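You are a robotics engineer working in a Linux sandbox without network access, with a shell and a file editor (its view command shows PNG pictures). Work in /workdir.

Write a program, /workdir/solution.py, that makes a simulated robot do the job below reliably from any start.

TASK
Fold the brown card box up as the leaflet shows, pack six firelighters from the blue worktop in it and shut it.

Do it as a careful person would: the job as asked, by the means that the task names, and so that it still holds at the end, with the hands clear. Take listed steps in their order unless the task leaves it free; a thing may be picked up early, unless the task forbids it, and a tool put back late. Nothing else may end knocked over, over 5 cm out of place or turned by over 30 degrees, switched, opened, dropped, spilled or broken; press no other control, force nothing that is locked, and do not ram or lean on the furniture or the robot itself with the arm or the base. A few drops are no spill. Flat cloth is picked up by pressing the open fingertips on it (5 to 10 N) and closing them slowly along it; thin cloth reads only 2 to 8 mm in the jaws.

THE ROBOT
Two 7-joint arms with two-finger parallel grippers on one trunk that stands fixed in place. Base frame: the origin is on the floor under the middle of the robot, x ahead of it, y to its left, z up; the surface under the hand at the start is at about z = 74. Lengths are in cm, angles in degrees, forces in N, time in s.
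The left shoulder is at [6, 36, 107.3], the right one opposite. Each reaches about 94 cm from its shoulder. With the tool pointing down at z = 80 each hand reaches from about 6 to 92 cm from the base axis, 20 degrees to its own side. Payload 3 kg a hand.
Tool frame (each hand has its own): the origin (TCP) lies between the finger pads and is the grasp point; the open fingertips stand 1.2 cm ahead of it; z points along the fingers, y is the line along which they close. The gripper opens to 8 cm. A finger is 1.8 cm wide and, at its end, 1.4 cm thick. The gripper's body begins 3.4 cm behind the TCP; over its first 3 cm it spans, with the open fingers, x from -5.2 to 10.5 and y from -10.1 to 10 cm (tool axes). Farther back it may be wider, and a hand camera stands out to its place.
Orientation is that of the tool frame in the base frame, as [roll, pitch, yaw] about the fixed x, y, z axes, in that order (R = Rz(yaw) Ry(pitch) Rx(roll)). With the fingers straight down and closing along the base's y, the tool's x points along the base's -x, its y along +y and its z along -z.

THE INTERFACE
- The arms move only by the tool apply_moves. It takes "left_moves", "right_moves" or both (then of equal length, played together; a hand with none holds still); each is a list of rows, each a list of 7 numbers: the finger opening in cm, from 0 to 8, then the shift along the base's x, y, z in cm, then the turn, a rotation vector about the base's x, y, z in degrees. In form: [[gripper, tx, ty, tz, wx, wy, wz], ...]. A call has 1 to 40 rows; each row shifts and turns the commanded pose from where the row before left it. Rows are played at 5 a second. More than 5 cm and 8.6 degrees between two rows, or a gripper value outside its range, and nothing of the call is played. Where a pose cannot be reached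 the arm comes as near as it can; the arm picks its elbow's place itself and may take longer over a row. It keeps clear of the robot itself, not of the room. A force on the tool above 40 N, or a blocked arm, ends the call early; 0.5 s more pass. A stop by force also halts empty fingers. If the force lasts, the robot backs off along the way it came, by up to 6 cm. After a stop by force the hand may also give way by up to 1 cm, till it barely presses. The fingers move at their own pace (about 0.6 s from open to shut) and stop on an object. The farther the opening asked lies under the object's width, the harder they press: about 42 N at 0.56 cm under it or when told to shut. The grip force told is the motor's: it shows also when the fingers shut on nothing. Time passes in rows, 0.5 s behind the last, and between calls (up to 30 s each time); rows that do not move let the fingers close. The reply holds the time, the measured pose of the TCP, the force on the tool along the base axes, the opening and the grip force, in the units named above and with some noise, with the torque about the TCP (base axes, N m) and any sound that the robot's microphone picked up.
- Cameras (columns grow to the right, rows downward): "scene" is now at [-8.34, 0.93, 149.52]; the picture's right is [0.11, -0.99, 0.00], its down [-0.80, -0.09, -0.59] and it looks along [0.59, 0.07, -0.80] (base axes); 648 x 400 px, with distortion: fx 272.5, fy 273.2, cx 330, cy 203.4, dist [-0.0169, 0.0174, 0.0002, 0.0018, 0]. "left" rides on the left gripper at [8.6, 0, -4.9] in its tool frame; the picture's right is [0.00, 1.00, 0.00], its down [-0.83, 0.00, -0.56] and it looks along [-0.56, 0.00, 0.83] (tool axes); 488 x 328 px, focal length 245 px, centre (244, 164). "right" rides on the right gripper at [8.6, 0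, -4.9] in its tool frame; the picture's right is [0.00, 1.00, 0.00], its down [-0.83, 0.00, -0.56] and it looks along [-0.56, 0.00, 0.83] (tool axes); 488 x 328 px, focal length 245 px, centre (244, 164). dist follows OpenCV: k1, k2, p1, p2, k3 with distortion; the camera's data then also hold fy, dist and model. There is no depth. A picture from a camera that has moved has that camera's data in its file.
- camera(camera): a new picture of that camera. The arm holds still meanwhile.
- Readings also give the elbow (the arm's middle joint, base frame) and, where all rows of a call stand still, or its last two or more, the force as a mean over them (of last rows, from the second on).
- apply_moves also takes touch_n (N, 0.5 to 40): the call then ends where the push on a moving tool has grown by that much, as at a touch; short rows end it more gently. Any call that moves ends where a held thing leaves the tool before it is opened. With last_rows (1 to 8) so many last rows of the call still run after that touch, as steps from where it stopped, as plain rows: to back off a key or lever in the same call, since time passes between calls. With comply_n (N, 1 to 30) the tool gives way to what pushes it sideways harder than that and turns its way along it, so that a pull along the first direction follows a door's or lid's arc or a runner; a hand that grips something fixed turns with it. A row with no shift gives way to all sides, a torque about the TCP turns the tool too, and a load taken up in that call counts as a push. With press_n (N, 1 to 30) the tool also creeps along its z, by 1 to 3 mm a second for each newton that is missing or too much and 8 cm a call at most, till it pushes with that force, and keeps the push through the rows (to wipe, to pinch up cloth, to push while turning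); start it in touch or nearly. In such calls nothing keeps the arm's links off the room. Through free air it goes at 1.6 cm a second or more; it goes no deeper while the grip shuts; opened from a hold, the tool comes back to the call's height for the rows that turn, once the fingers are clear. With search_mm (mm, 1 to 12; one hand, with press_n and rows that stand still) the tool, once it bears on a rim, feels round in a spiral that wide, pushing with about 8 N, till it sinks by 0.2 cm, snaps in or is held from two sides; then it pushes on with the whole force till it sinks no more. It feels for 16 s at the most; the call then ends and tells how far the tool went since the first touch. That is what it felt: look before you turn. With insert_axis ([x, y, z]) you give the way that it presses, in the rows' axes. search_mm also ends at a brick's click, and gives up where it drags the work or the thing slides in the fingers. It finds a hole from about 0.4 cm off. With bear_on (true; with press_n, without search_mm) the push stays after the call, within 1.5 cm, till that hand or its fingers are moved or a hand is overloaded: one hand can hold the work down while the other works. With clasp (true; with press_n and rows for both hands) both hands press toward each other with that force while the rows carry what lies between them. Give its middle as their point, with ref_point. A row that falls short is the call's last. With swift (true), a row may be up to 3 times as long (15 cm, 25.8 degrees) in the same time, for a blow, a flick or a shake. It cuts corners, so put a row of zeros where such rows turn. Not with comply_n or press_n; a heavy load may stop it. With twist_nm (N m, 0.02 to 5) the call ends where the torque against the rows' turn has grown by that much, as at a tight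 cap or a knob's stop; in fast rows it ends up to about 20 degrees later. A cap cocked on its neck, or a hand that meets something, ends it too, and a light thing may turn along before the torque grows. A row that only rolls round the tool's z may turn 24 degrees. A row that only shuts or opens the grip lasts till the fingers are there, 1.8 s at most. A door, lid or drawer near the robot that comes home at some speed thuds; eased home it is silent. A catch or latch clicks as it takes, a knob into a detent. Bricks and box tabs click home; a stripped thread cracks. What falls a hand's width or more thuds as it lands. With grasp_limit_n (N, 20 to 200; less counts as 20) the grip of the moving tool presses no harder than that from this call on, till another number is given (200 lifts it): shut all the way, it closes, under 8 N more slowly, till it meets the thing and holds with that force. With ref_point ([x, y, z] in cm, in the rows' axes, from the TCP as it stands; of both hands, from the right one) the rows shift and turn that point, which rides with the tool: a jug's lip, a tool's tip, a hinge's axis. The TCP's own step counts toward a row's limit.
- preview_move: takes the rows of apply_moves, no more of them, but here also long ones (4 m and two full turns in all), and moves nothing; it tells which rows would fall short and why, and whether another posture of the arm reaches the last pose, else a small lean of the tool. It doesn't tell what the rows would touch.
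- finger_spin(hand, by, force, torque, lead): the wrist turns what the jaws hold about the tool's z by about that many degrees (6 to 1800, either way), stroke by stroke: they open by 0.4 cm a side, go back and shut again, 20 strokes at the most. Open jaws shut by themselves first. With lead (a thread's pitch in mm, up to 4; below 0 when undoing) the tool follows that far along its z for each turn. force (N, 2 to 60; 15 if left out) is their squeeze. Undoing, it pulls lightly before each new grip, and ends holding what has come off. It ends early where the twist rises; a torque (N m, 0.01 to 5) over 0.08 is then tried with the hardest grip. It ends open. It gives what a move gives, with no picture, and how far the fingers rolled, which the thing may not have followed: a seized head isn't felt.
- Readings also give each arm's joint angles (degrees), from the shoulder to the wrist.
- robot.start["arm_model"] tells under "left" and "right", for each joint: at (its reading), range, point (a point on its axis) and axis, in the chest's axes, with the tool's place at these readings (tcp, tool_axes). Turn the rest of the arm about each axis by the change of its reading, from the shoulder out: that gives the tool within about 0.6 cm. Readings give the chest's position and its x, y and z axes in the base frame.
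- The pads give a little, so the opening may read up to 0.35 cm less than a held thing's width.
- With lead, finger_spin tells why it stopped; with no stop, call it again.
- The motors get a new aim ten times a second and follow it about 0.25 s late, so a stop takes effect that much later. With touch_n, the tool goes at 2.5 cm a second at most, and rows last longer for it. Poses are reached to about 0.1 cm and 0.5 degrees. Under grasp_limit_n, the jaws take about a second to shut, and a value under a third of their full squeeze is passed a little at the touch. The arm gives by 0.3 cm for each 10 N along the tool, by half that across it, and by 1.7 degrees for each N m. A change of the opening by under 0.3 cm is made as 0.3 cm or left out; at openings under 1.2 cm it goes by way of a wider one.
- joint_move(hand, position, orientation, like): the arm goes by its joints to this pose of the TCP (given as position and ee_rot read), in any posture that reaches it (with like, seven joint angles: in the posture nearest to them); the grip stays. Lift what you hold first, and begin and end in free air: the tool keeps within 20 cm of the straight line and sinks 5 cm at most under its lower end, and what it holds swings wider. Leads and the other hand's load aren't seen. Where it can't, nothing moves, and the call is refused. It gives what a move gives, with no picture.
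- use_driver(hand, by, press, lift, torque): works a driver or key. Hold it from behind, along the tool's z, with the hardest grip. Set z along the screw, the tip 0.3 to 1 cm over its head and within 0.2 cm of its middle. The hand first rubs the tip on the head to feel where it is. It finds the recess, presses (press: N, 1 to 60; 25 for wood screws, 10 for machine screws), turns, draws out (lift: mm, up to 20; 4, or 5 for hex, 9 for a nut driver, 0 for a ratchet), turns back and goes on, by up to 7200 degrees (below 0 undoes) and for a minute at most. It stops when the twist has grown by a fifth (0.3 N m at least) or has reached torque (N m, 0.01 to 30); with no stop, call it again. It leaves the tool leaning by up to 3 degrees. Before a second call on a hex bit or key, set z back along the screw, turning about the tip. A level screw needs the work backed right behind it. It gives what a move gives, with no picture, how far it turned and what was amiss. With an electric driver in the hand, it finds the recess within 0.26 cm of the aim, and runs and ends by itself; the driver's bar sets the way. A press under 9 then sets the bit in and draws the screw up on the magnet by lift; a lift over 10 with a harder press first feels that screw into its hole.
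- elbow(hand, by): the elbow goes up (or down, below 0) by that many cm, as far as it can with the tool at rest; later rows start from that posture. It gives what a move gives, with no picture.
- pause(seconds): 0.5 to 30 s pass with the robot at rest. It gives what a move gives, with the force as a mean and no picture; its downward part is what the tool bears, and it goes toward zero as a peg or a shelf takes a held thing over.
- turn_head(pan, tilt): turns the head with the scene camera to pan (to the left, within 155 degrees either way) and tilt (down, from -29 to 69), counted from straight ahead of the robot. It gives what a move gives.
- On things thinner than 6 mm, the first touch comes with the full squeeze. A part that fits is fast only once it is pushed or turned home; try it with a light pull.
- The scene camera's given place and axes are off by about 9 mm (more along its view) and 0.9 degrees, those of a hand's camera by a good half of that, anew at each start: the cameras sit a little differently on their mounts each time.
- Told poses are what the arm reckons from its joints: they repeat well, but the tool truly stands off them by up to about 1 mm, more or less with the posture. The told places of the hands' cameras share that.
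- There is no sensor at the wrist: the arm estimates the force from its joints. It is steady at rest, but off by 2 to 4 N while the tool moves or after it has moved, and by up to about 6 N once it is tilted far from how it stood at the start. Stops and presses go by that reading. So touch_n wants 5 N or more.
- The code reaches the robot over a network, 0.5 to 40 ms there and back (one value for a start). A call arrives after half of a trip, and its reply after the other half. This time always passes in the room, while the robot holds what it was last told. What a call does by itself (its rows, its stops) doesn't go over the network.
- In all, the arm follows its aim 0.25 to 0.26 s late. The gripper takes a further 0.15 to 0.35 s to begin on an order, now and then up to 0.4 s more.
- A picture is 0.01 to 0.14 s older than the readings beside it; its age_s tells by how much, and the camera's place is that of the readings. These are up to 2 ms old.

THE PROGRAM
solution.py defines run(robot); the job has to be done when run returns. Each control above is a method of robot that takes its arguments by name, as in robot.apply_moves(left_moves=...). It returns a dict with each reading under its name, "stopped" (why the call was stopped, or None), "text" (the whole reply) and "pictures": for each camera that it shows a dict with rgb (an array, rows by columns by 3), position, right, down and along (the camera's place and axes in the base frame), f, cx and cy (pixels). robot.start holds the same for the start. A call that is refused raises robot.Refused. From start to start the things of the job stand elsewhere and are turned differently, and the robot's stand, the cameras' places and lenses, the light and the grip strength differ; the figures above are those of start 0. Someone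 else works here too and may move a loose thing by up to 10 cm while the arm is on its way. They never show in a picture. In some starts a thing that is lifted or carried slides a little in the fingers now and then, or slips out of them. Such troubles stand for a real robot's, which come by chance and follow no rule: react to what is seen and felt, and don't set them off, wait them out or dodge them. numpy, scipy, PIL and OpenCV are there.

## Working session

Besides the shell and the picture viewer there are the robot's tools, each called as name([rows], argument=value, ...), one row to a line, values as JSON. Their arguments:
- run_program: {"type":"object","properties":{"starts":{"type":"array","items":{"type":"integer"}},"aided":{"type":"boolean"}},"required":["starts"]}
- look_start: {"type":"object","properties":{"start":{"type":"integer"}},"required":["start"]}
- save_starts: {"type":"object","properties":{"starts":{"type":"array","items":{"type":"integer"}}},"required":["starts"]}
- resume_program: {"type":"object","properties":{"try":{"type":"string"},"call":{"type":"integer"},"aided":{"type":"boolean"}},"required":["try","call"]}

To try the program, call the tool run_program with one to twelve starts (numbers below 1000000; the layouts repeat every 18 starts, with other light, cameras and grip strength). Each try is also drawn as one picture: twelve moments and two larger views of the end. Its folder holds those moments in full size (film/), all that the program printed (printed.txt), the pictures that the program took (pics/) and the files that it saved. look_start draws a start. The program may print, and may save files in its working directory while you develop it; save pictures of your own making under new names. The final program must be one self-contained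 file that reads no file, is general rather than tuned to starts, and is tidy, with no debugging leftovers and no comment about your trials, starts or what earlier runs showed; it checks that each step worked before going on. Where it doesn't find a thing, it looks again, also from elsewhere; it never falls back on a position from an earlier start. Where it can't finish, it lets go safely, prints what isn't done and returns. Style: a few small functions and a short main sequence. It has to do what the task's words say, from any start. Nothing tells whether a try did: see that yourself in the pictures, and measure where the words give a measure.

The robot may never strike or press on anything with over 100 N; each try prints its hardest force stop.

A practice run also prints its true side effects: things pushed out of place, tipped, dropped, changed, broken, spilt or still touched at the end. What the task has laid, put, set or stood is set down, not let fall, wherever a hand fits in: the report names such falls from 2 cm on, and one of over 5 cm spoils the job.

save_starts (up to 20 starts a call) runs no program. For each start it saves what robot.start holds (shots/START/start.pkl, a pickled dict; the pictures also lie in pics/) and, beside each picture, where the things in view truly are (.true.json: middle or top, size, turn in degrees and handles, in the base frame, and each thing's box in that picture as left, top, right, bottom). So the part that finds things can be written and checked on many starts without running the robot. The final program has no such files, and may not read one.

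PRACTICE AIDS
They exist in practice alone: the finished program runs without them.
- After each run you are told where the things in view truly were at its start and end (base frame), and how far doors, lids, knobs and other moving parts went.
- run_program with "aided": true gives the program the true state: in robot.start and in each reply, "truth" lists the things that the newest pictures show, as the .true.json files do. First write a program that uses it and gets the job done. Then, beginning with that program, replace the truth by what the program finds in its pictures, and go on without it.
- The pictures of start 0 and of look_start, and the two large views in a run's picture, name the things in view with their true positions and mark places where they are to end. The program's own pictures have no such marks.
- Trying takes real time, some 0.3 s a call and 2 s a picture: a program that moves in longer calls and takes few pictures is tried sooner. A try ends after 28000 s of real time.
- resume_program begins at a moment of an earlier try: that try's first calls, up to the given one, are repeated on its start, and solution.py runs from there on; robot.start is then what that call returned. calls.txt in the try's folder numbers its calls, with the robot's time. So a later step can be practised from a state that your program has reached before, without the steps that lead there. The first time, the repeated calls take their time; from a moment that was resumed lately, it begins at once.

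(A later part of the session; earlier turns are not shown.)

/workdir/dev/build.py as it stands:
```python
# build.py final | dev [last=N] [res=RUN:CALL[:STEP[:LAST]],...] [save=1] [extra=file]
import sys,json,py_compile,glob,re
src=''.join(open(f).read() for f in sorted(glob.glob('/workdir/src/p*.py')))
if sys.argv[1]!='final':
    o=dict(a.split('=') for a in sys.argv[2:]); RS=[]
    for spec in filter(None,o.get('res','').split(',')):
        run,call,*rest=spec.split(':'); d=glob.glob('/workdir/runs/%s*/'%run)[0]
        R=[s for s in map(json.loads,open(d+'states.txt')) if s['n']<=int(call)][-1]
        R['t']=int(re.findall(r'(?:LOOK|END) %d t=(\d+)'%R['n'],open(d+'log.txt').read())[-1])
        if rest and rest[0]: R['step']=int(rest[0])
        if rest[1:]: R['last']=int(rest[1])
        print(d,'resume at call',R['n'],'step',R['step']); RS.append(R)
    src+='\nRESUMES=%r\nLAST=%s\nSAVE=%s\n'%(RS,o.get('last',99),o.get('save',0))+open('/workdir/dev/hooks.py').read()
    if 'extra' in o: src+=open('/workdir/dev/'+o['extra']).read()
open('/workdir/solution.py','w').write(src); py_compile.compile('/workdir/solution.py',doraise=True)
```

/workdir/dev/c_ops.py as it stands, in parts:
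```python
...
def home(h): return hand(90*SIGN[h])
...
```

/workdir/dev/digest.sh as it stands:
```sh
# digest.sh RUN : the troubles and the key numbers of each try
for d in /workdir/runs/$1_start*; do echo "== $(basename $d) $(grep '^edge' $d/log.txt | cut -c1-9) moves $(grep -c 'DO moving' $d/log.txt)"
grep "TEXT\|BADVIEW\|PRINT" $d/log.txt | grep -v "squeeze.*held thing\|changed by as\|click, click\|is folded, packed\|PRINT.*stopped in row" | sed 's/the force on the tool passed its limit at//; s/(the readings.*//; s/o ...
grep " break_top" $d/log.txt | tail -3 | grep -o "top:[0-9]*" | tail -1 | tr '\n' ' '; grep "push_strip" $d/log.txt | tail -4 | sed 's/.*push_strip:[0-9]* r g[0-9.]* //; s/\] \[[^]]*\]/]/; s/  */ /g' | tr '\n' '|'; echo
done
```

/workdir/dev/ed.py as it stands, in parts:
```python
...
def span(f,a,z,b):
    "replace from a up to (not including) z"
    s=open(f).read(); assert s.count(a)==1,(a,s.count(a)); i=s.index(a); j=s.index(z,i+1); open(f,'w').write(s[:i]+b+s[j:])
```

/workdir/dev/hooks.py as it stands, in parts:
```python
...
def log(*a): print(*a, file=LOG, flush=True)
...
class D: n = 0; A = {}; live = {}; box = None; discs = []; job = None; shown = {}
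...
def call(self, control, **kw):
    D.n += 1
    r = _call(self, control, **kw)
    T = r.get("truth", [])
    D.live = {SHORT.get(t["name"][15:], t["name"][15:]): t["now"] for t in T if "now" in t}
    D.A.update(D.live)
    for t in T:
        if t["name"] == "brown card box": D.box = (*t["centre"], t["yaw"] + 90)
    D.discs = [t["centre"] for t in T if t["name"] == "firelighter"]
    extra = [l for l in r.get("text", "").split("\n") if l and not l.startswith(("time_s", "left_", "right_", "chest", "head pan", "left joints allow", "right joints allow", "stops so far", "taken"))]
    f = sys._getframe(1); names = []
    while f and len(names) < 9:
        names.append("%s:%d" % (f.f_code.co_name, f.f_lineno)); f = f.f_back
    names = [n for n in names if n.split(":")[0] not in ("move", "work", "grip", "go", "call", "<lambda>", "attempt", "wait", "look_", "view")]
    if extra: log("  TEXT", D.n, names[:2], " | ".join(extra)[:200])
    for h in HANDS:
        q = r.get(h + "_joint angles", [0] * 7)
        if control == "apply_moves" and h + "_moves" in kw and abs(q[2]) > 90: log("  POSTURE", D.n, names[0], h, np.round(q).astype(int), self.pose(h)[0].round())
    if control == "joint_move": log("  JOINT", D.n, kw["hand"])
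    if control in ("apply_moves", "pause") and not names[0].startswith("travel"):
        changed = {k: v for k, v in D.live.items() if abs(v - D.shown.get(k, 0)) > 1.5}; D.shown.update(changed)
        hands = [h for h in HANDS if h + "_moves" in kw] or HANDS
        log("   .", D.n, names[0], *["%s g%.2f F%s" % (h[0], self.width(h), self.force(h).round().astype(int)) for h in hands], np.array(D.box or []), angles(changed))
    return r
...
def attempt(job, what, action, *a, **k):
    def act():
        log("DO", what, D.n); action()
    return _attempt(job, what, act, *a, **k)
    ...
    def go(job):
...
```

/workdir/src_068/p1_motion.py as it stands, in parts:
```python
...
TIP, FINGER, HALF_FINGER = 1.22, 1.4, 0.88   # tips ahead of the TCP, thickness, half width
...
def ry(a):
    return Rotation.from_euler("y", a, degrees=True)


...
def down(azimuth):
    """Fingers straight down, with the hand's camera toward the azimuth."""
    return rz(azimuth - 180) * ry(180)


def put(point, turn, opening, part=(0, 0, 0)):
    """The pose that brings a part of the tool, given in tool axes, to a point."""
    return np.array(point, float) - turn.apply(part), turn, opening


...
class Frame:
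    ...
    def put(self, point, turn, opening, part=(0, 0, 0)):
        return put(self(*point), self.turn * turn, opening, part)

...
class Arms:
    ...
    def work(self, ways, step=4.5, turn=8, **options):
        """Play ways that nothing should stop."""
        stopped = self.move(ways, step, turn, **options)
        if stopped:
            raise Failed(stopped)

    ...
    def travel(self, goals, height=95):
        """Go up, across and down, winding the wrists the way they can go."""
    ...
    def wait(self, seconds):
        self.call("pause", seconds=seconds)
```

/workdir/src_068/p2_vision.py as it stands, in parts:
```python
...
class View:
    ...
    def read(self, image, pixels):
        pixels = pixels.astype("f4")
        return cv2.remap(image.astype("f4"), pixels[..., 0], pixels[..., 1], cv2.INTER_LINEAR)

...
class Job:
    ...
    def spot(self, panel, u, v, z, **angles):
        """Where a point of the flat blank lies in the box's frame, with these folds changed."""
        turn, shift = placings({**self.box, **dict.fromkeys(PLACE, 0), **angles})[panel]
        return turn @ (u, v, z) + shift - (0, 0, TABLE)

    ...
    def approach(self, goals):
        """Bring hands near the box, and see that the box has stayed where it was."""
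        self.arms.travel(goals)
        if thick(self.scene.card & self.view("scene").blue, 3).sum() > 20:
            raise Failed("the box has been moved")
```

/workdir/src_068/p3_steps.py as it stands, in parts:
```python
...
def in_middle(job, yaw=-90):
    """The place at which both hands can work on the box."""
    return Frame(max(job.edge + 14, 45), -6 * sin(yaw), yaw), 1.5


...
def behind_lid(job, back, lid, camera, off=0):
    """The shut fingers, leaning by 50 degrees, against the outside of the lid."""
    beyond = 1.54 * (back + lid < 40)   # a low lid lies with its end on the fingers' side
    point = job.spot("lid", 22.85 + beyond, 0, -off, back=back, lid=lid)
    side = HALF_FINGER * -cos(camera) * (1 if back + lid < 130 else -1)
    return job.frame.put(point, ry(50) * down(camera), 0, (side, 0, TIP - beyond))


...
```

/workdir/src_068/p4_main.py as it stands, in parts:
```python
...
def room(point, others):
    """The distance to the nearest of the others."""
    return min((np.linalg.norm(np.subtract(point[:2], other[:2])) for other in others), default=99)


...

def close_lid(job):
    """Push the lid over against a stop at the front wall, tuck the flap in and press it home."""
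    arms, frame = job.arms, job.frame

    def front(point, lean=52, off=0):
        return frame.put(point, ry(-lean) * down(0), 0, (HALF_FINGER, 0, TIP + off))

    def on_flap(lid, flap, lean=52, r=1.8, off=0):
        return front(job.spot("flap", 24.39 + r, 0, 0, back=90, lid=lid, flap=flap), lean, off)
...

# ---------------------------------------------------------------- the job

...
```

```bash
cd /workdir && bash dev/digest.sh 068 8; sed -n '/STEP 8/,$p' runs/068_start18/log.txt | cut -c1-190 | head -120
```

```text
== 068_start13 edge 25.1 moves 13
  TEXT 198 ['scoop:735', 'curl:744'] stopped in row 10 (right hand):  40 N 
top:866 F[0 1 0] |F[-1 1 2] inner:37 top:48 front:57|F[-1 0 2] Rfe:88 top:57 inner:41 front:83|F[2 0 6] Rfe:96 top:65 inner:47 front:90|
== 068_start14 edge 30.2 moves 14
  TEXT 149 ['scoop:731', 'curl:744'] stopped in row 1 (right hand):  40 N 
PRINT 151 raising the left side: the fingers missed their hold
top:866 F[-2 0 -1] |F[-4 0 0] inner:39 top:55 front:55|F[-4 0 1] Rfe:88 top:60 inner:42 front:80|F[-2 0 6] Rfe:92 top:70 inner:49 front:88|
== 068_start15 edge 25.2 moves 13
top:866 F[ 1 -1 -1] |F[-1 -1 2] Rfe:83 inner:35 top:50 front:59|F[-1 -1 4] Rfe:89 top:58 inner:39 front:85|F[ 0 -3 10] Rfe:97 top:66 inner:48 front:91|
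== 068_start16 edge 30.2 moves 13
  TEXT 152 ['scoop:735', 'curl:744'] stopped in row 9 (right hand):  40 N 
top:866 F[0 0 2] |F[-2 1 2] inner:33 top:53 front:56|F[-4 2 4] Rfe:88 top:61 inner:37 front:82|F[-3 -2 9] Rfe:95 top:74 inner:41 front:90|
== 068_start17 edge 30.0 moves 13
top:866 F[-2 -1 0] |F[-3 -1 2] top:52 inner:40 front:57|F[-3 -1 4] Rfe:88 top:58 inner:41 front:84|F[-2 -4 9] Rfe:96 top:69 front:91 inner:46|
== 068_start18 edge 25.1 moves 13
  TEXT 371 ['scoop:731', 'lift_front:825'] stopped in row 1 (right hand):  40 N 
  BADVIEW 425 left
  TEXT 827 ['close_lid:1141', 'act:1263'] stopped in row 6 (right hand):  42 N 
  TEXT 848 ['close_lid:1141', 'act:1263'] stopped in row 7 (right hand):  41 N 
PRINT 856 Stopped: shutting the lid did not succeed. Not done: shut the lid
top:866 F[2 1 0] |F[1 0 4] inner:38 top:48 front:58|F[1 2 6] Rfe:89 top:56 inner:42 front:84|F[ 2 0 10] Rfe:96 top:72 front:91 inner:47|
== 068_start19 edge 25.2 moves 13
top:866 F[0 2 0] |F[-1 0 2] inner:34 top:52 front:55|F[-2 -1 3] Rfe:88 top:60 inner:38 front:80|F[ 0 -2 10] Rfe:93 top:68 inner:44 front:88|
== 068_start23 edge 30.3 moves 13
  TEXT 195 ['scoop:735', 'curl:744'] stopped in row 6 (right hand): the held thing left the tool; the commanded pose is now the measured one
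top:866 F[-1 -2 0] |F[-2 -2 4] top:69 inner:42 front:57|F[-2 0 6] Rfe:93 front:77|F[-1 -1 8] Rfe:89 top:78 inner:46 front:82 Rs:89|
== 068_start24 edge 35.2 moves 14
  TEXT 108 ['drag:661', 'carry:691'] stopped in row 19 (right hand):  40 N 
top:866 F[-1 -1 0] |F[-2 0 1] inner:32 top:56 front:58|F[-2 -2 3] Rfe:87 top:65 inner:36 front:79|F[-2 -2 6] Rfe:91 top:73 inner:42 front:87 Rs:86|
== 068_start8 edge 25.2 moves 13
top:866 F[0 1 0] |F[0 1 3] top:54 inner:38 front:56|F[-1 0 4] Rfe:88 top:60 inner:41 front:82|F[ 0 -1 8] Rfe:95 top:72 front:90 inner:46 Rs:86|
== 068_start9 edge 25.2 moves 13
top:866 F[ 1 1 -1] |F[0 1 2] top:64 inner:28 front:57|F[-2 0 2] Rfe:88 top:70 inner:31 front:78|F[ 0 -1 3] top:79 inner:36 front:85 Rs:87|
STEP 8 shut the lid 769
DO moving the box 769
   . 772 steer:675 l g4.00 F[ 0 -3  2] [45.4  0.3 74.1  0. ] 
   . 773 pinch:227 l g0.22 F[-1 -2  1] [45.4  0.4 74.2  0. ] 
   . 774 steer:677 l g0.22 F[ 2 -3  2] [ 45.    6.2  74.1 270. ] Ls:90
   . 775 steer:678 l g3.02 F[ 2 -2  1] [ 45.    6.2  74.1 270. ] 
   . 776 steer:679 l g3.02 F[ 1 -2  0] [ 45.    6.2  74.1 270. ] 
  JOINT 778 left
LOOK 783 t=1472 [ 44.9   6.3 -90.2] err [-0.08  0.06 -0.15] front:88/89 top:89/86 inner:90/93 back:41/41 flap:72/68 Ls:92/90 Lfe:90/90 Lbe:79/86 Lw:95/90 Rs:90/89 Rfe:90/90 Rbe:82/84 Rw:95/9
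DO shutting the lid 783
   . 786 close_lid:1128 l g0.00 F[ 2 -1  3] [ 45.    6.2  74.1 270. ] 
   . 787 close_lid:1129 l g0.00 F[0 0 2] [ 45.    6.2  74.1 270. ] 
   . 789 close_lid:1132 r g0.00 F[5 0 2] [ 45.    6.2  74.1 270. ] 
   . 790 close_lid:1133 r g0.00 F[ 3 -1  1] [ 45.    6.2  74.1 270. ] lid:6
   . 791 close_lid:1134 r g0.00 F[ 3 -2  2] [ 45.    6.4  74.1 270. ] lid:62
   . 792 close_lid:1136 l g0.00 F[ 0 -1  2] [ 45.    6.4  74.1 270. ] 
   . 793 close_lid:1137 l g0.00 F[0 0 5] [ 45.    6.4  74.1 270. ] flap:79 lid:64
   . 794 close_lid:1138 r g0.00 F[ 4  2 -1] [ 45.    6.4  74.1 270. ] 
   . 795 close_lid:1139 r g6.01 F[3 1 4] [ 45.1   6.2  74.1 270. ] flap:81 back:88 Rbe:89 Lbe:89
   . 796 close_lid:1141 r g6.01 F[ 2 -3  4] [ 45.1   6.4  74.1 270. ] flap:84 back:91 lid:60
   . 797 close_lid:1144 l g0.00 F[1 0 4] r g6.01 F[4 1 3] [ 45.1   6.4  74.1 270. ] flap:87 lid:64
   . 798 close_lid:1144 l g0.00 F[1 1 3] r g6.01 F[4 0 3] [ 45.1   6.4  74.1 270. ] flap:91 back:89 lid:70
   . 799 close_lid:1144 l g0.00 F[0 1 3] r g6.03 F[ 4 -1  2] [ 45.2   6.2  74.1 270. ] back:87 lid:77
   . 800 close_lid:1144 l g0.00 F[0 1 4] r g6.04 F[ 4 -2  1] [ 45.1   6.2  74.1 270. ] lid:80
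   . 801 close_lid:1144 l g0.00 F[0 1 4] r g6.01 F[ 2 -4  7] [ 45.1   6.2  74.1 270. ] back:89 lid:78
   . 802 close_lid:1144 l g0.00 F[1 2 3] r g6.01 F[-1 -4 13] [ 45.2   6.2  74.1 270. ] flap:94 back:90 lid:76
   . 803 close_lid:1145 l g0.00 F[ 0 -2  2] [ 45.2   6.2  74.1 270. ] 
   . 804 close_lid:1146 l g0.00 F[ 0 -2  1] [ 45.2   6.2  74.1 270. ] 
   . 805 close_lid:1147 r g5.99 F[ -4 -10  30] [ 45.3   6.5  74.1 270. ] 
   . 806 close_lid:1148 l g0.00 F[ 0 -2  1] r g6.01 F[-3 -8 28] [ 45.4   6.5  74.1 270. ] 
   . 807 close_lid:1149 r g6.06 F[4 2 6] [ 45.3   6.4  74.1 270. ] lid:82 back:85 flap:85
   . 808 close_lid:1150 r g6.02 F[2 0 0] [ 45.2   6.4  74.1 270. ] flap:69 lid:45 back:52
LOOK 814 t=1545 [ 45.1   6.5 -90.7] err [-0.1   0.1  -0.67] front:88/89 top:89/86 inner:90/93 back:57/52 lid:39/45 flap:72/69 Ls:92/90 Lfe:90/90 Lbe:79/89 Lw:95/90 Rs:90/89 Rfe:90/90 Rbe:82/
DO shutting the lid 814
   . 817 close_lid:1128 l g0.00 F[ 0 -1  4] [ 45.2   6.4  74.1 270. ] Rbe:86 Lbe:87
   . 818 close_lid:1129 l g0.00 F[1 0 2] [ 45.2   6.4  74.1 270. ] 
   . 820 close_lid:1132 r g0.05 F[4 0 2] [ 45.2   6.4  74.1 270. ] 
   . 821 close_lid:1133 r g0.05 F[ 4 -2 -1] [ 45.2   6.4  74.1 270. ] 
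   . 822 close_lid:1134 r g0.07 F[ 5 -1  2] [ 45.2   6.4  74.1 270. ] lid:71 Rw:91
   . 823 close_lid:1136 l g0.00 F[ 1 -1  2] [ 45.2   6.4  74.1 270. ] 
   . 824 close_lid:1137 l g0.00 F[ 1 -1  3] [ 45.2   6.4  74.1 270. ] 
   . 825 close_lid:1138 r g0.05 F[4 1 0] [ 45.2   6.4  74.1 270. ] 
   . 826 close_lid:1139 r g6.03 F[ 4 -5 19] [ 45.3   6.8  74.1 270. ] lid:64 back:68 Rbe:89 Lbe:89
  TEXT 827 ['close_lid:1141', 'act:1263'] stopped in row 6 (right hand): the force on the tool passed its limit at 42 N (the readings are from after the stop); the commanded pose is now the 
   . 827 close_lid:1141 r g5.93 F[4 1 3] [ 45.3   7.8  74.1 270. ] lid:62 back:72
PRINT 827 shutting the lid: stopped in row 6 (right hand): the force on the tool passed its limit at 42 N (the readings are from after the stop); the commanded pose is now the measured one
   . 828 let_go:249 l g0.00 F[ 1 -1  1] r g8.00 F[4 2 1] [ 45.3   7.8  74.1 270. ] lid:49 back:58
  POSTURE 829 travel:203 right [-135   16  130  140  -15   51  -83] [ 52. -40. 101.]
  JOINT 830 right
LOOK 835 t=1603 [ 45.2   7.8 -90.4] err [-0.11  0.02 -0.36] front:88/89 top:89/86 inner:90/93 back:57/58 lid:38/45 flap:72/68 Ls:92/90 Lfe:90/90 Lbe:79/88 Lw:95/89 Rs:90/89 Rfe:90/90 Rbe:82/
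DO shutting the lid 835
   . 838 close_lid:1128 l g0.00 F[ 1 -1  4] [ 45.3   7.8  74.1 270. ] Lbe:86 Rbe:86 back:51
   . 839 close_lid:1129 l g0.00 F[ 1 -1  2] [ 45.3   7.8  74.1 270. ] 
   . 841 close_lid:1132 r g0.00 F[5 0 3] [ 45.3   7.8  74.1 270. ] lid:45
   . 842 close_lid:1133 r g0.00 F[ 5 -1  1] [ 45.3   7.8  74.1 270. ] 
   . 843 close_lid:1134 r g0.00 F[3 1 4] [ 45.3   7.8  74.1 270. ] lid:71
   . 844 close_lid:1136 l g0.00 F[ 0 -2  1] [ 45.3   7.8  74.1 270. ] 
   . 845 close_lid:1137 l g0.00 F[-1  0  4] [ 45.3   7.8  74.1 270. ] flap:71
   . 846 close_lid:1138 r g0.00 F[3 1 0] [ 45.3   7.8  74.1 270. ] 
   . 847 close_lid:1139 r g6.08 F[ 2 -5 19] [ 45.4   8.1  74.1 -90. ] lid:64 back:68 flap:69 Rbe:89 Lbe:89
  TEXT 848 ['close_lid:1141', 'act:1263'] stopped in row 7 (right hand): the force on the tool passed its limit at 41 N (the readings are from after the stop); the commanded pose is now the 
   . 848 close_lid:1141 r g5.98 F[5 0 2] [ 45.3   9.7  74.1 269. ] lid:61 back:72
PRINT 848 shutting the lid: stopped in row 7 (right hand): the force on the tool passed its limit at 41 N (the readings are from after the stop); the commanded pose is now the measured one
   . 849 let_go:249 l g0.00 F[ 0 -1  1] r g7.98 F[5 1 1] [ 45.3   9.8  74.1 269. ] lid:49 back:58 Lw:88
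  POSTURE 850 travel:203 right [-135   15  130  139  -15   52  -84] [ 52. -40. 101.]
  JOINT 851 right
LOOK 856 t=1660 [ 45.2   9.8 -90.9] err [-0.09 -0.01  0.11] front:88/89 top:89/86 inner:90/93 back:56/58 lid:40/45 flap:72/68 Ls:92/90 Lfe:90/90 Lbe:79/88 Lw:95/88 Rs:90/90 Rfe:90/90 Rbe:82/
PRINT 856 Stopped: shutting the lid did not succeed. Not done: shut the lid
   . 857 let_go:249 l g8.00 F[ 0 -2 -1] r g7.98 F[ 3  2 -1] [ 45.3   9.8  74.1 269. ] 
```

View /workdir/runs/068_start18/film.png

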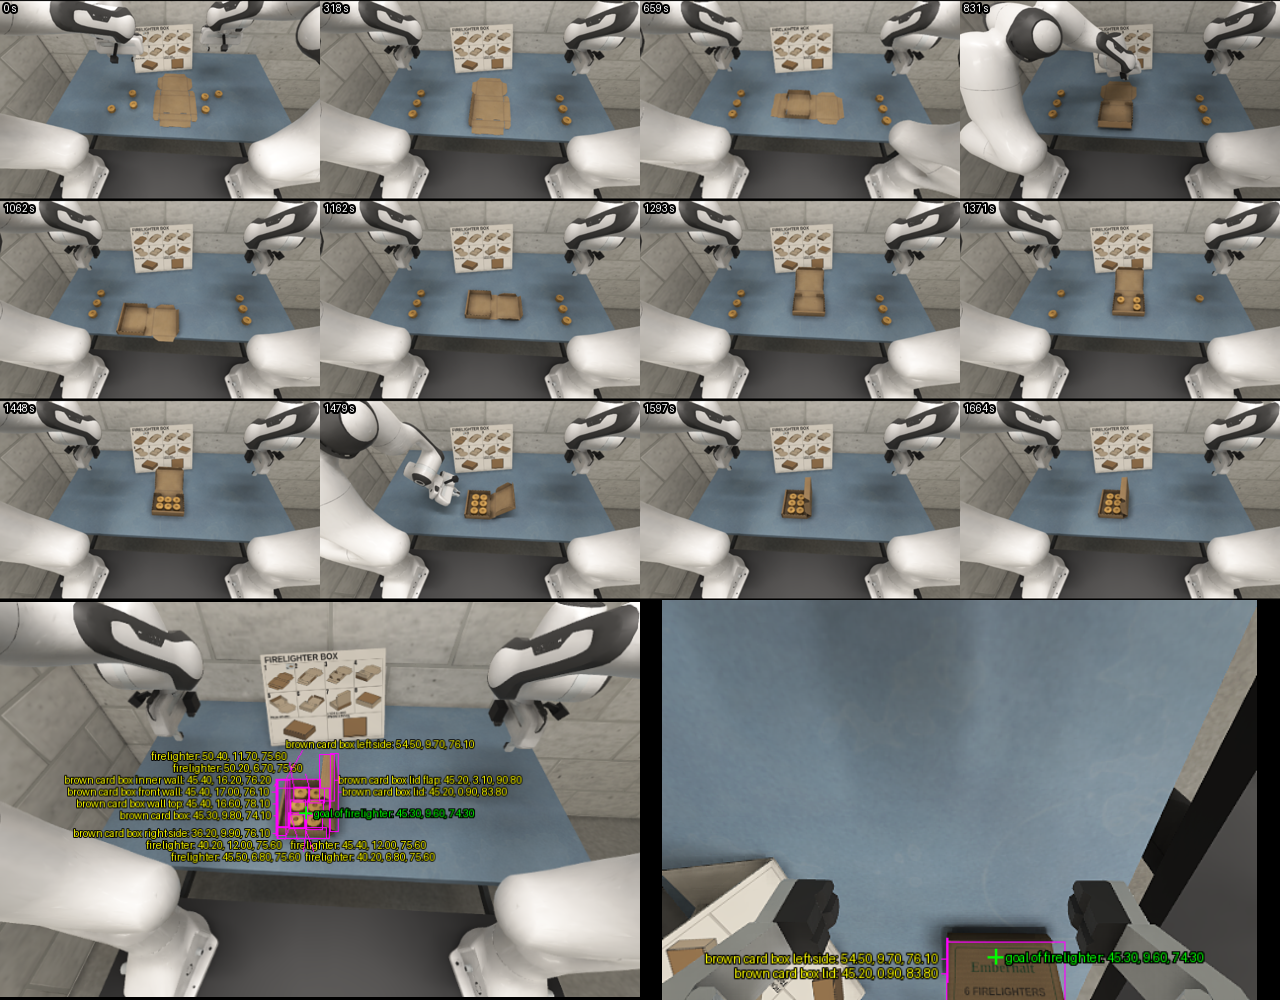

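```bash
cd /workdir && for d in runs/068_start* runs/067_start{7,10,11,12}; do echo "== $d $(sed -n '/STEP 8/,$p' $d/log.txt | grep LOOK | head -1 | grep -o 'err \[[^]]*\]')"; sed -n '/STEP 8/,$p' $d/log.txt | grep close_lid | sed -n '5,18p' | sed 's/.*close_lid:[0-9]* //; s/[lr] g[0-9.]* //g; s/\[ *[0-9.]\+ \+\([0-9.]*\) \+74.[0-9] [^]]*\]/y\1/; s/  */ /g; s/[LR]be:[0-9]*//g' | tr '\n' '|' | cut -c1-620; echo; done
```

```text
== runs/068_start13 err [ 0.08 -0.07  0.3 ]
F[2 0 4] y6. lid:62|F[1 2 0] y6. |F[0 2 2] y6. flap:78 lid:64|F[2 1 2] y6. |F[3 1 1] y5.9 flap:80 back:89  |F[ 1 -3 3] y6. flap:84 back:91 lid:60|F[1 3 0] F[2 0 4] y6. lid:64|F[2 4 1] F[2 0 3] y6. flap:89 back:88 lid:72|F[1 4 1] F[1 0 1] y6. back:85 lid:79|F[1 5 1] F[ 0 -1 0] y5.9 flap:92 lid:82|F[1 3 1] F[ 1 -1 2] y6. flap:90 lid:84|F[0 3 4] F[ 1 -1 4] y6. lid:86|F[ 2 0 -1] y6. |F[1 0 0] y6. |

== runs/068_start14 err [0.11 0.07 0.17]
F[0 0 0] y6.3 lid:62|F[-1 -1 -1] y6.3 |F[-2 -2 1] y6.3 flap:78 lid:64|F[-1 0 -1] y6.3 |F[-1 0 -1] y6.2 back:88  |F[ 0 -2 1] y6.2 flap:81 back:90 lid:62|F[-2 0 0] F[-1 -2 0] y6.2 lid:66|F[-2 0 1] F[ 0 -2 -1] y6.1 flap:86 lid:71|F[-2 1 1] F[-1 -4 -1] y6.1 flap:90 back:88 lid:76|F[-2 2 -1] F[-1 -3 -1] y6.2 flap:92 lid:80|F[-2 0 1] F[-2 -4 2] y6.2 lid:83|F[-3 -1 3] F[-2 -5 1] y6.2 flap:91 lid:86|F[-1 -2 0] y6.2 |F[-1 -2 -1] y6.2 |

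== runs/068_start15 err [ 0.04 -0.04 -0.15]
F[1 0 2] y6.3 lid:62|F[ 0 0 -1] y6.3 |F[-1 1 0] y6.2 flap:78 lid:64|F[3 1 1] y6.2 |F[ 1 -1 0] y6.2 flap:79 back:89  |F[ 0 -2 2] y6.2 flap:81 back:90 lid:62|F[1 0 1] F[ 2 -1 1] y6.3 flap:84 lid:65|F[1 2 2] F[ 0 -2 2] y6.3 flap:88 lid:71|F[0 3 1] F[2 0 1] y6.2 back:85 lid:79|F[0 1 0] F[ 1 -4 2] y6.1 lid:81|F[0 0 0] F[2 0 5] y6.2 lid:84|F[-2 0 2] F[ 1 -2 4] y6.2 flap:90 back:87 lid:86|F[-1 0 -2] y6.2 |F[ 0 -1 -1] y6.2 |

== runs/068_start16 err [ 0.05 -0.06 -0.36]
F[2 0 2] y6. lid:62|F[ 0 -1 -4] y6. |F[0 0 0] y6. flap:77|F[1 2 0] y6. |F[0 0 2] y5.9 flap:80 back:89  |F[ 1 -2 3] y6.2 flap:85|F[0 1 0] F[-1 -2 3] y6.2 flap:87 lid:65|F[-1 0 0] F[-1 -1 2] y6.2 back:86 lid:74|F[-1 1 0] F[-1 -2 2] y6. back:85 lid:80|F[0 1 0] F[-1 -3 2] y6. flap:89 lid:82|F[1 1 0] F[ 0 -2 1] y6. lid:85|F[-2 -2 1] F[ 0 -3 3] y6.1 lid:87|F[-1 -3 0] y6.1 |F[ 0 -1 -1] y6.1 |

== runs/068_start17 err [ 0.01  0.03 -0.56]
F[-1 0 4] y6.1 lid:62|F[ 0 -2 0] y6.1 |F[-1 -2 1] y6.1 flap:78 lid:64|F[-3 -2 2] y6.1 |F[-1 0 2] y6.1 flap:80 back:89  |F[-2 -5 3] y6.2 flap:82 back:91 lid:62|F[-1 0 2] F[-2 -2 5] y6.3 flap:85 lid:67|F[0 3 1] F[-2 -1 3] y6.3 flap:88 back:87 lid:74|F[-1 2 1] F[-2 -1 1] y6.2 flap:91 back:85 lid:79|F[-1 1 1] F[-1 -2 4] y6.2 lid:82|F[-2 2 2] F[ 0 -6 5] y6.2 lid:85|F[-1 0 3] F[-1 -2 4] y6.2 back:87|F[-1 -3 -1] y6.2 |F[-1 -2 -1] y6.2 lid:87|

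== runs/068_start18 err [-0.08  0.06 -0.15]
F[ 3 -2 2] y6.4 lid:62|F[ 0 -1 2] y6.4 |F[0 0 5] y6.4 flap:79 lid:64|F[ 4 2 -1] y6.4 |F[3 1 4] y6.2 flap:81 back:88  |F[ 2 -3 4] y6.4 flap:84 back:91 lid:60|F[1 0 4] F[4 1 3] y6.4 flap:87 lid:64|F[1 1 3] F[4 0 3] y6.4 flap:91 back:89 lid:70|F[0 1 3] F[ 4 -1 2] y6.2 back:87 lid:77|F[0 1 4] F[ 4 -2 1] y6.2 lid:80|F[0 1 4] F[ 2 -4 7] y6.2 back:89 lid:78|F[1 2 3] F[-1 -4 13] y6.2 flap:94 back:90 lid:76|F[ 0 -2 2] y6.2 |F[ 0 -2 1] y6.2 |

== runs/068_start19 err [ 0.07 -0.13  0.08]
F[ 0 -2 0] y6. lid:62|F[ 0 0 -2] y6. |F[ 2 -1 -2] y6. flap:79 lid:63|F[ 0 0 -1] y6. |F[0 0 0] y6. back:89  |F[-1 -2 0] y6. flap:81 lid:62|F[ 2 3 -2] F[-1 -1 2] y6. flap:84 lid:65|F[ 1 2 -3] F[-1 0 0] y6. flap:88 lid:71|F[1 2 0] F[-1 -1 1] y5.9 back:86 lid:77|F[ 2 2 -2] F[-1 -2 1] y5.9 flap:92 lid:80|F[ 1 0 -1] F[-1 -2 2] y5.9 lid:82|F[ 2 -1 0] F[-1 -1 3] y6. back:88|F[ 1 -1 -1] y6. lid:84|F[ 2 -1 -5] y6. |

== runs/068_start23 err [ 0.12 -0.02 -0.1 ]
F[ 0 -2 3] y5.9 lid:62|F[3 2 4] y5.9 |F[2 2 4] y5.9 flap:77 lid:64|F[ 2 -1 0] y5.9 |F[ 1 -2 1] y5.8 flap:79 back:89  |F[ 2 -2 2] y5.8 |F[2 4 3] F[ 1 -2 2] y5.8 lid:66|F[3 5 4] F[ 1 -3 1] y5.8 flap:88 lid:71|F[4 4 4] F[ 1 -6 1] y5.8 flap:96 lid:75|F[2 5 3] F[ 0 -5 0] y5.9 lid:79|F[2 4 2] F[ 1 -5 0] y5.9 flap:92 back:87 lid:83|F[3 5 5] F[ 1 -4 1] y5.9 flap:90 lid:86|F[2 2 3] y6. |F[3 2 3] y6.1 |

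== runs/068_start24 err [ 0.06 -0.08  0.35]
F[-2 0 2] y6.1 lid:62|F[-2 2 -2] y6.1 |F[-2 2 2] y6.1 flap:79 lid:64|F[-1 1 1] y6.1 |F[-2 0 0] y6. back:89  |F[-1 -2 3] y6. |F[0 2 0] F[-1 0 2] y6. flap:81 lid:68|F[0 3 1] F[-1 -3 1] y6. flap:86 lid:72|F[-1 3 1] F[ 0 -4 -2] y6. flap:94 lid:75|F[-1 4 1] F[-1 -4 0] y6. flap:96 lid:78|F[-1 4 0] F[-1 -3 0] y6. flap:92 lid:82|F[-1 4 4] F[ 0 -1 3] y6. |F[-1 -1 0] y6. |F[ 1 -1 -1] y6.1 |

== runs/068_start8 err [ 0.04 -0.01 -0.17]
F[-2 -1 0] y6.1 lid:62|F[ 1 -1 -2] y6.1 |F[ 2 0 -2] y6.1 flap:78 lid:63|F[-2 0 -2] y6.1 |F[-2 0 -1] y6. flap:81 back:89  |F[-2 -1 3] y6.1 back:91 lid:61|F[ 2 1 -1] F[-2 0 2] y6.1 flap:85 lid:65|F[ 1 1 -3] F[ 0 -1 1] y6.1 flap:91 back:89 lid:70|F[ 1 3 -1] F[-1 -3 -1] y6.1 flap:94 back:87 lid:77|F[ 2 1 -2] F[-1 -4 -1] y6.1 flap:96 lid:80|F[ 1 -1 -2] F[-1 -2 1] y6.1 flap:90 lid:83|F[2 0 1] F[-1 -2 1] y6.1 lid:85|F[ 1 -2 -2] y6.1 |F[ 0 -2 -2] y6.2 |

== runs/068_start9 err [ 0.09 -0.13  0.22]
F[-2 -1 -1] y5.9 lid:62|F[-1 -2 1] y5.9 |F[-1 -1 2] y5.8 flap:78 lid:63|F[-2 -2 -1] y5.8 |F[ 1 -2 0] y5.8 flap:80 back:89  |F[ 0 -3 0] y5.9 flap:85 back:91 lid:60|F[-1 0 1] F[-2 -3 2] y6. flap:87 lid:64|F[-1 0 2] F[-1 -3 1] y6. flap:90 back:88 lid:71|F[-1 1 0] F[-2 -4 1] y6. flap:96 back:86 lid:76|F[-1 1 2] F[-1 -3 1] y6. lid:80|F[-1 2 2] F[ 0 -3 1] y6. flap:93 lid:83|F[-1 1 2] F[-1 -6 0] y6. lid:84|F[ 0 -2 2] y6. flap:91|F[-1 -1 0] y6.1 |

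== runs/067_start7 err [ 0.02 -0.2   0.15]
F[ 3 -4 0] y5.9 lid:62|F[ 1 4 -5] y5.9 |F[ 1 2 -4] y5.9 flap:78 lid:64|F[ 2 -2 -2] y5.9 |F[ 3 -4 -4] y5.9 flap:81 back:88  |F[ 4 -3 0] y5.9 flap:83 back:91 lid:60|F[ 3 6 -3] F[ 1 -3 1] y6. lid:65|F[ 1 6 -2] F[ 3 -4 0] y6. flap:88 back:88 lid:71|F[ 2 6 -4] F[ 3 -4 -2] y5.9 flap:91 back:86 lid:78|F[ 2 6 -4] F[ 3 -5 -2] y6. flap:93 lid:80|F[ 1 5 -3] F[ 3 -2 -1] y6. flap:89 lid:84|F[ 0 3 -2] F[ 1 -3 3] y6. |F[ 4 3 -3] y6. |F[ 1 2 -4] y6. lid:86|

== runs/067_start10 err [ 0.02 -0.01  0.01]
F[-1 1 5] y5.9 lid:62|F[ 7 1 -2] y5.9 |F[3 0 1] y5.9 flap:78 lid:64|F[-1 3 2] y5.9 |F[-3 0 2] y5.8 flap:80 back:89 lid:62  |F[-1 0 2] y5.9 flap:84 back:91 lid:60|F[3 3 0] F[-1 0 4] y6. lid:65|F[4 2 0] F[-2 0 3] y6. flap:91 back:89 lid:70|F[ 4 1 -1] F[-4 -2 4] y5.9 flap:92 back:86 lid:77|F[4 4 0] F[-1 0 1] y6. lid:80|F[ 3 4 -1] F[-1 -2 2] y5.9 lid:82|F[3 2 2] F[-1 -3 2] y6. back:88|F[ 3 0 -2] y6. |F[ 3 0 -1] y6. |

== runs/067_start11 err [-0.02 -0.07  0.16]
F[-3 0 3] y5.8 lid:62|F[-1 0 1] y5.8 |F[0 0 1] y5.8 flap:78 lid:64|F[-3 1 0] y5.8 |F[-3 -1 1] y5.7 back:90  |F[-3 -4 3] y5.7 lid:62|F[-1 1 2] F[-2 -3 2] y5.8 flap:80 lid:67|F[0 3 2] F[-2 -3 1] y5.8 flap:88 lid:71|F[0 3 0] F[-2 -4 -1] y5.8 flap:97 back:88 lid:76|F[0 2 0] F[-3 -5 1] y5.8 lid:79|F[-1 3 2] F[-3 -6 -1] y5.8 flap:95 lid:82|F[-1 3 3] F[-2 -3 1] y5.8 flap:92 lid:84|F[ 0 -2 1] y5.8 |F[ 2 -1 0] y5.9 |

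== runs/067_start12 err [ 0.04 -0.02  0.14]
F[2 0 1] y6.1 lid:62|F[ 0 -2 -1] y6.1 |F[ 1 -1 2] y6.1 flap:78 lid:64|F[3 2 0] y6.1 |F[2 1 1] y6. back:90  |F[2 0 2] y6. flap:80 lid:62|F[0 0 1] F[ 3 -2 2] y6. flap:84 lid:65|F[-1 1 1] F[3 0 2] y6. flap:88 lid:71|F[0 1 1] F[ 0 -2 2] y6. back:86 lid:78|F[0 2 1] F[ 0 -2 1] y6. flap:92 lid:81|F[-1 0 1] F[ 2 -2 3] y6.1 lid:82|F[-2 1 5] F[ 1 -1 2] y6.1 flap:90 lid:86|F[1 0 1] y6.1 |F[ 1 -2 1] y6.1 |
```

```bash
cd /workdir && cat dev/ed.py && cat > /tmp/e1.py <<'EOF'
exec(open('/workdir/dev/ed.py').read())
span(M, 'def close_lid(job):', '# ---------------------------------------------------------------- the job', '''def from_front(job, point, lean=52, off=0):
    """The shut left fingers, leaning toward the box, with their upper corner at a point."""
    return job.frame.put(point, ry(-lean) * down(0), 0, (HALF_FINGER, 0, TIP + off))


def brace(job):
    """Set the left fingers against the front wall, so that the box cannot slide."""
    job.approach({"left": from_front(job, (-10, 0, 11))})
    job.arms.go({"left": [from_front(job, (-10, 0, 3.3))]}, 3)
    job.arms.work({"left": [from_front(job, (-7.35, 0, 3.3))]}, 1)


def crease_lid(job):
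    """Push the lid over from behind. It springs back to about upright."""
    def over(lid):
        return behind_lid(job, np.interp(lid, (20, 48, 67), (86, 84, 86)), lid, 0)

    arms, frame, behind = job.arms, job.frame, behind_lid(job, 42, 0, 0, 3)
    brace(job)
    arms.travel({"right": frame.moved(behind, 6, 0, 10)})
    arms.go({"right": [frame.moved(behind, 4, 0, 2), behind]}, 2)
    arms.work({"right": [behind_lid(job, back, 0, 0) for back in range(40, 89, 8)]}, 1)
    arms.work({"right": [over(lid) for lid in range(11, 72, 4)]}, 0.7, 4)
    arms.wait(6)
    arms.work({"right": [over(lid) for lid in range(61, -10, -10)]}, 1.5)
    arms.go({"left": [from_front(job, (-10, 0, 3.3))], "right": [frame.moved(over(0), 8, 0, 2)]}, 2)


def close_lid(job):
    """Bring the lid down with the right hand, tuck the flap in with the left and press it home."""
    arms, frame = job.arms, job.frame

    def on_flap(lid, flap, lean=52, r=1.8, off=0):
        point = job.spot("flap", 24.39 + r, 0, 0, back=90, lid=lid, flap=flap)
        return from_front(job, point, lean, off)

    def on_corner(lid, du=0, dz=0):
        """Open fingers astride the rear top corner: one behind the wall, one on the lid."""
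        return frame.put((7.35 + du, 0, 3 + dz), ry(101 - lid) * down(90), 6, (0, 3, TIP))

    brace(job)
    arms.travel({"right": on_corner(62, 16, 8)})
    arms.go({"right": [on_corner(62, 13)]}, 3)
    arms.work({"right": [on_corner(62, 2)]}, 0.6)
    arms.work({"right": [on_corner(64)]}, 0.3)
    arms.work({"left": [from_front(job, (-10, 0, 3.3)), on_flap(63, 68, off=3)]}, 2)
    arms.work({"left": [on_flap(63, 68), on_flap(64, 76)]}, 0.5)
    for lid, flap, lean, r in ((67, 85, 48, 2), (70, 98, 45, 2), (72, 110, 42, 2),
                               (76, 113, 40, 1.8), (79, 110, 38, 1.3), (82, 104, 36, 0.9)):
        arms.work({"left": [on_flap(lid, flap, lean, r)], "right": [on_corner(lid)]}, 0.25, 2)
    arms.work({"left": [frame.moved(arms.aim["left"], -2, 0, 0.6)]}, 0.25)
    arms.work({"left": [frame.moved(arms.aim["left"], -8, 0, 6)]}, 3)
    arms.work({"right": [on_corner(lid) for lid in (86, 90)]}, 0.25, 2)
    arms.wait(8)
    arms.work({"right": [on_corner(90, 0.6, 1)]}, 0.3)
    arms.go({"right": [on_corner(90, 0.6, 13)]}, 2)


def shut(job):
    def slope():
        return job.box["back"] + job.box["lid"]

    attempt(job, "creasing the lid", lambda: crease_lid(job),
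            lambda: slope() > 75, {"back": 55, "lid": 38}, in_middle(job))
    attempt(job, "shutting the lid", lambda: close_lid(job),
            lambda: job.box["back"] > 82 and slope() > 175, {"back": 88, "lid": 92}, in_middle(job))


''')
EOF
python3 /tmp/e1.py && tail -45 src/p4_main.py | head -22
python3 - <<'EOF'
s=open('/workdir/dev/hooks.py').read()
s=s.replace('''    D.discs = [t["centre"] for t in T if t["name"] == "firelighter"]
''','''    now = [t["centre"] for t in T if t["name"] == "firelighter"]
    if control == "camera" and kw["camera"] == "scene" and len(now) == 6:
        moved = [np.round(p, 1).tolist() for p in now if room(p, D.discs) > 0.3]
        if moved and D.discs and D.step < 8: log("  DISCS", D.n, "from", [np.round(p, 1).tolist() for p in D.discs if room(p, now) > 0.3], "to", moved)
        D.discs = now
''')
open('/workdir/dev/hooks.py','w').write(s)
EOF
python3 dev/build.py dev res=068_start18:783,068_start24:790; grep -n "STEP 8" -A12 runs/068_start24/log.txt | grep "LOOK\|STEP" | cut -c1-60;  grep -n "STEP 8" -A12 runs/068_start9/log.txt | grep "LOOK\|STEP" | cut -c1-60; grep -c "deliver\|fetch" runs/068_start9/log.txt; grep -h TEXT runs/06[678]*/log.txt | grep "deliver\|fetch"
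```

```text
V='/workdir/src/p2_vision.py'; S='/workdir/src/p3_steps.py'; M='/workdir/src/p4_main.py'; A='/workdir/src/p1_motion.py'
def sub(f,a,b):
    s=open(f).read(); assert s.count(a)==1,(f,a,s.count(a)); open(f,'w').write(s.replace(a,b))
def span(f,a,z,b):
    "replace from a up to (not including) z"
    s=open(f).read(); assert s.count(a)==1,(a,s.count(a)); i=s.index(a); j=s.index(z,i+1); open(f,'w').write(s[:i]+b+s[j:])
    arms.work({"left": [frame.moved(arms.aim["left"], -8, 0, 6)]}, 3)
    arms.work({"right": [on_corner(lid) for lid in (86, 90)]}, 0.25, 2)
    arms.wait(8)
    arms.work({"right": [on_corner(90, 0.6, 1)]}, 0.3)
    arms.go({"right": [on_corner(90, 0.6, 13)]}, 2)


def shut(job):
    def slope():
        return job.box["back"] + job.box["lid"]

    attempt(job, "creasing the lid", lambda: crease_lid(job),
            lambda: slope() > 75, {"back": 55, "lid": 38}, in_middle(job))
    attempt(job, "shutting the lid", lambda: close_lid(job),
            lambda: job.box["back"] > 82 and slope() > 175, {"back": 88, "lid": 92}, in_middle(job))


# ---------------------------------------------------------------- the job

STEPS = (
    ("find the blank", Job.survey),
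    ("clear a space", clear_space),
/workdir/runs/068_start18/ resume at call 783 step 8
/workdir/runs/068_start24/ resume at call 784 step 8
518:STEP 8 shut the lid 770
526-LOOK 784 t=1510 [ 49.2   6.  -89.7] err [ 0.06 -0.08  0.
563:STEP 8 shut the lid 763
571-LOOK 777 t=1523 [ 44.9   5.9 -89.8] err [ 0.09 -0.13  0.
79
  TEXT 714 ['deliver:1037', 'put_in:1080'] stopped in row 9 (left hand): the force on the tool changed by as much as was asked; the commanded pose now lies on the row's line, as far along as the tool got
  TEXT 39 ['deliver:1037', 'park:1064'] stopped in row 7 (right hand): the force on the tool changed by as much as was asked; the commanded pose now lies on the row's line, as far along as the tool got
  TEXT 88 ['deliver:1037', 'park:1064'] stopped in row 7 (left hand): the force on the tool changed by as much as was asked; the commanded pose now lies on the row's line, as far along as the tool got
  TEXT 100 ['deliver:1037', 'park:1064'] stopped in row 7 (right hand): the force on the tool changed by as much as was asked; the commanded pose now lies on the row's line, as far along as the tool got
  TEXT 725 ['deliver:1037', 'put_in:1080'] stopped in row 9 (left hand): the force on the tool changed by as much as was asked; the commanded pose now lies on the row's line, as far along as the tool got
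  TEXT 743 ['deliver:1037', 'put_in:1080'] stopped in row 8 (right hand): the force on the tool changed by as much as was asked; the commanded pose now lies on the row's line, as far along as the tool got
  TEXT 49 ['deliver:1037', 'park:1064'] stopped in row 7 (right hand): the force on the tool changed by as much as was asked; the commanded pose now lies on the row's line, as far along as the tool got
  TEXT 154 ['deliver:1037', 'park:1064'] stopped in row 7 (right hand): the force on the tool changed by as much as was asked; the commanded pose now lies on the row's line, as far along as the tool got
  TEXT 91 ['deliver:1037', 'park:1064'] stopped in row 7 (left hand): the force on the tool changed by as much as was asked; the commanded pose now lies on the row's line, as far along as the tool got
  TEXT 38 ['deliver:1057', 'park:1084'] stopped in row 7 (left hand): the force on the tool changed by as much as was asked; the commanded pose now lies on the row's line, as far along as the tool got
  TEXT 50 ['deliver:1057', 'park:1084'] stopped in row 7 (left hand): the force on the tool changed by as much as was asked; the commanded pose now lies on the row's line, as far along as the tool got
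  TEXT 100 ['deliver:1057', 'park:1084'] stopped in row 7 (right hand): the force on the tool changed by as much as was asked; the commanded pose now lies on the row's line, as far along as the tool got
  TEXT 38 ['deliver:1057', 'park:1084'] stopped in row 7 (left hand): the force on the tool changed by as much as was asked; the commanded pose now lies on the row's line, as far along as the tool got
  TEXT 63 ['deliver:1057', 'park:1084'] stopped in row 7 (right hand): the force on the tool changed by as much as was asked; the commanded pose now lies on the row's line, as far along as the tool got
  TEXT 38 ['deliver:1057', 'park:1084'] stopped in row 7 (right hand): the force on the tool changed by as much as was asked; the commanded pose now lies on the row's line, as far along as the tool got
  TEXT 51 ['deliver:1057', 'park:1084'] stopped in row 7 (left hand): the force on the tool changed by as much as was asked; the commanded pose now lies on the row's line, as far along as the tool got
  TEXT 722 ['deliver:1057', 'put_in:1100'] stopped in row 8 (left hand): the force on the tool changed by as much as was asked; the commanded pose now lies on the row's line, as far along as the tool got
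  TEXT 38 ['deliver:1057', 'park:1084'] stopped in row 7 (right hand): the force on the tool changed by as much as was asked; the commanded pose now lies on the row's line, as far along as the tool got
  TEXT 51 ['deliver:1057', 'park:1084'] stopped in row 7 (right hand): the force on the tool changed by as much as was asked; the commanded pose now lies on the row's line, as far along as the tool got
  TEXT 63 ['deliver:1057', 'park:1084'] stopped in row 7 (left hand): the force on the tool changed by as much as was asked; the commanded pose now lies on the row's line, as far along as the tool got
  TEXT 101 ['deliver:1057', 'park:1084'] stopped in row 7 (left hand): the force on the tool changed by as much as was asked; the commanded pose now lies on the row's line, as far along as the tool got
  TEXT 52 ['deliver:1057', 'park:1084'] stopped in row 7 (left hand): the force on the tool changed by as much as was asked; the commanded pose now lies on the row's line, as far along as the tool got
  TEXT 64 ['deliver:1057', 'park:1084'] stopped in row 7 (right hand): the force on the tool changed by as much as was asked; the commanded pose now lies on the row's line, as far along as the tool got
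  TEXT 75 ['deliver:1057', 'park:1084'] stopped in row 7 (right hand): the force on the tool changed by as much as was asked; the commanded pose now lies on the row's line, as far along as the tool got
  TEXT 727 ['deliver:1057', 'put_in:1100'] stopped in row 9 (left hand): the force on the tool changed by as much as was asked; the commanded pose now lies on the row's line, as far along as the tool got
  TEXT 765 ['deliver:1057', 'put_in:1100'] stopped in row 9 (right hand): the force on the tool changed by as much as was asked; the commanded pose now lies on the row's line, as far along as the tool got
  TEXT 37 ['deliver:1057', 'park:1084'] stopped in row 7 (left hand): the force on the tool changed by as much as was asked; the commanded pose now lies on the row's line, as far along as the tool got
  TEXT 101 ['deliver:1057', 'park:1084'] stopped in row 7 (right hand): the force on the tool changed by as much as was asked; the commanded pose now lies on the row's line, as far along as the tool got
  TEXT 36 ['deliver:1062', 'park:1089'] stopped in row 7 (right hand): the force on the tool changed by as much as was asked; the commanded pose now lies on the row's line, as far along as the tool got
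  TEXT 48 ['deliver:1062', 'park:1089'] stopped in row 7 (right hand): the force on the tool changed by as much as was asked; the commanded pose now lies on the row's line, as far along as the tool got
  TEXT 715 ['deliver:1062', 'put_in:1105'] stopped in row 9 (right hand): the force on the tool changed by as much as was asked; the commanded pose now lies on the row's line, as far along as the tool got
  TEXT 37 ['deliver:1062', 'park:1089'] stopped in row 7 (right hand): the force on the tool changed by as much as was asked; the commanded pose now lies on the row's line, as far along as the tool got
  TEXT 48 ['deliver:1062', 'park:1089'] stopped in row 7 (left hand): the force on the tool changed by as much as was asked; the commanded pose now lies on the row's line, as far along as the tool got
  TEXT 723 ['deliver:1062', 'put_in:1105'] stopped in row 9 (right hand): the force on the tool changed by as much as was asked; the commanded pose now lies on the row's line, as far along as the tool got
  TEXT 740 ['deliver:1062', 'put_in:1105'] stopped in row 9 (right hand): the force on the tool changed by as much as was asked; the commanded pose now lies on the row's line, as far along as the tool got
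  TEXT 36 ['deliver:1062', 'park:1089'] stopped in row 7 (right hand): the force on the tool changed by as much as was asked; the commanded pose now lies on the row's line, as far along as the tool got
  TEXT 37 ['deliver:1062', 'park:1089'] stopped in row 7 (right hand): the force on the tool changed by as much as was asked; the commanded pose now lies on the row's line, as far along as the tool got
  TEXT 49 ['deliver:1062', 'park:1089'] stopped in row 7 (right hand): the force on the tool changed by as much as was asked; the commanded pose now lies on the row's line, as far along as the tool got
  TEXT 60 ['deliver:1062', 'park:1089'] stopped in row 7 (right hand): the force on the tool changed by as much as was asked; the commanded pose now lies on the row's line, as far along as the tool got
  TEXT 712 ['deliver:1062', 'put_in:1105'] stopped in row 9 (right hand): the force on the tool changed by as much as was asked; the commanded pose now lies on the row's line, as far along as the tool got
  TEXT 746 ['deliver:1062', 'put_in:1105'] stopped in row 9 (left hand): the force on the tool changed by as much as was asked; the commanded pose now lies on the row's line, as far along as the tool got
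  TEXT 48 ['deliver:1062', 'park:1089'] stopped in row 7 (right hand): the force on the tool changed by as much as was asked; the commanded pose now lies on the row's line, as far along as the tool got
  TEXT 71 ['deliver:1062', 'park:1089'] stopped in row 7 (left hand): the force on the tool changed by as much as was asked; the commanded pose now lies on the row's line, as far along as the tool got
  TEXT 36 ['deliver:1062', 'park:1089'] stopped in row 7 (left hand): the force on the tool changed by as much as was asked; the commanded pose now lies on the row's line, as far along as the tool got
  TEXT 35 ['deliver:1062', 'park:1089'] stopped in row 7 (right hand): the force on the tool changed by as much as was asked; the commanded pose now lies on the row's line, as far along as the tool got
  TEXT 47 ['deliver:1062', 'park:1089'] stopped in row 7 (right hand): the force on the tool changed by as much as was asked; the commanded pose now lies on the row's line, as far along as the tool got
  TEXT 48 ['deliver:1062', 'park:1089'] stopped in row 7 (left hand): the force on the tool changed by as much as was asked; the commanded pose now lies on the row's line, as far along as the tool got
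  TEXT 697 ['deliver:1062', 'put_in:1105'] stopped in row 9 (left hand): the force on the tool changed by as much as was asked; the commanded pose now lies on the row's line, as far along as the tool got
  TEXT 36 ['deliver:1062', 'park:1089'] stopped in row 7 (left hand): the force on the tool changed by as much as was asked; the commanded pose now lies on the row's line, as far along as the tool got
  TEXT 59 ['deliver:1062', 'park:1089'] stopped in row 7 (left hand): the force on the tool changed by as much as was asked; the commanded pose now lies on the row's line, as far along as the tool got
  TEXT 690 ['deliver:1062', 'put_in:1105'] stopped in row 9 (right hand): the force on the tool changed by as much as was asked; the commanded pose now lies on the row's line, as far along as the tool got
  TEXT 93 ['deliver:1062', 'park:1089'] stopped in row 7 (right hand): the force on the tool changed by as much as was asked; the commanded pose now lies on the row's line, as far along as the tool got
```

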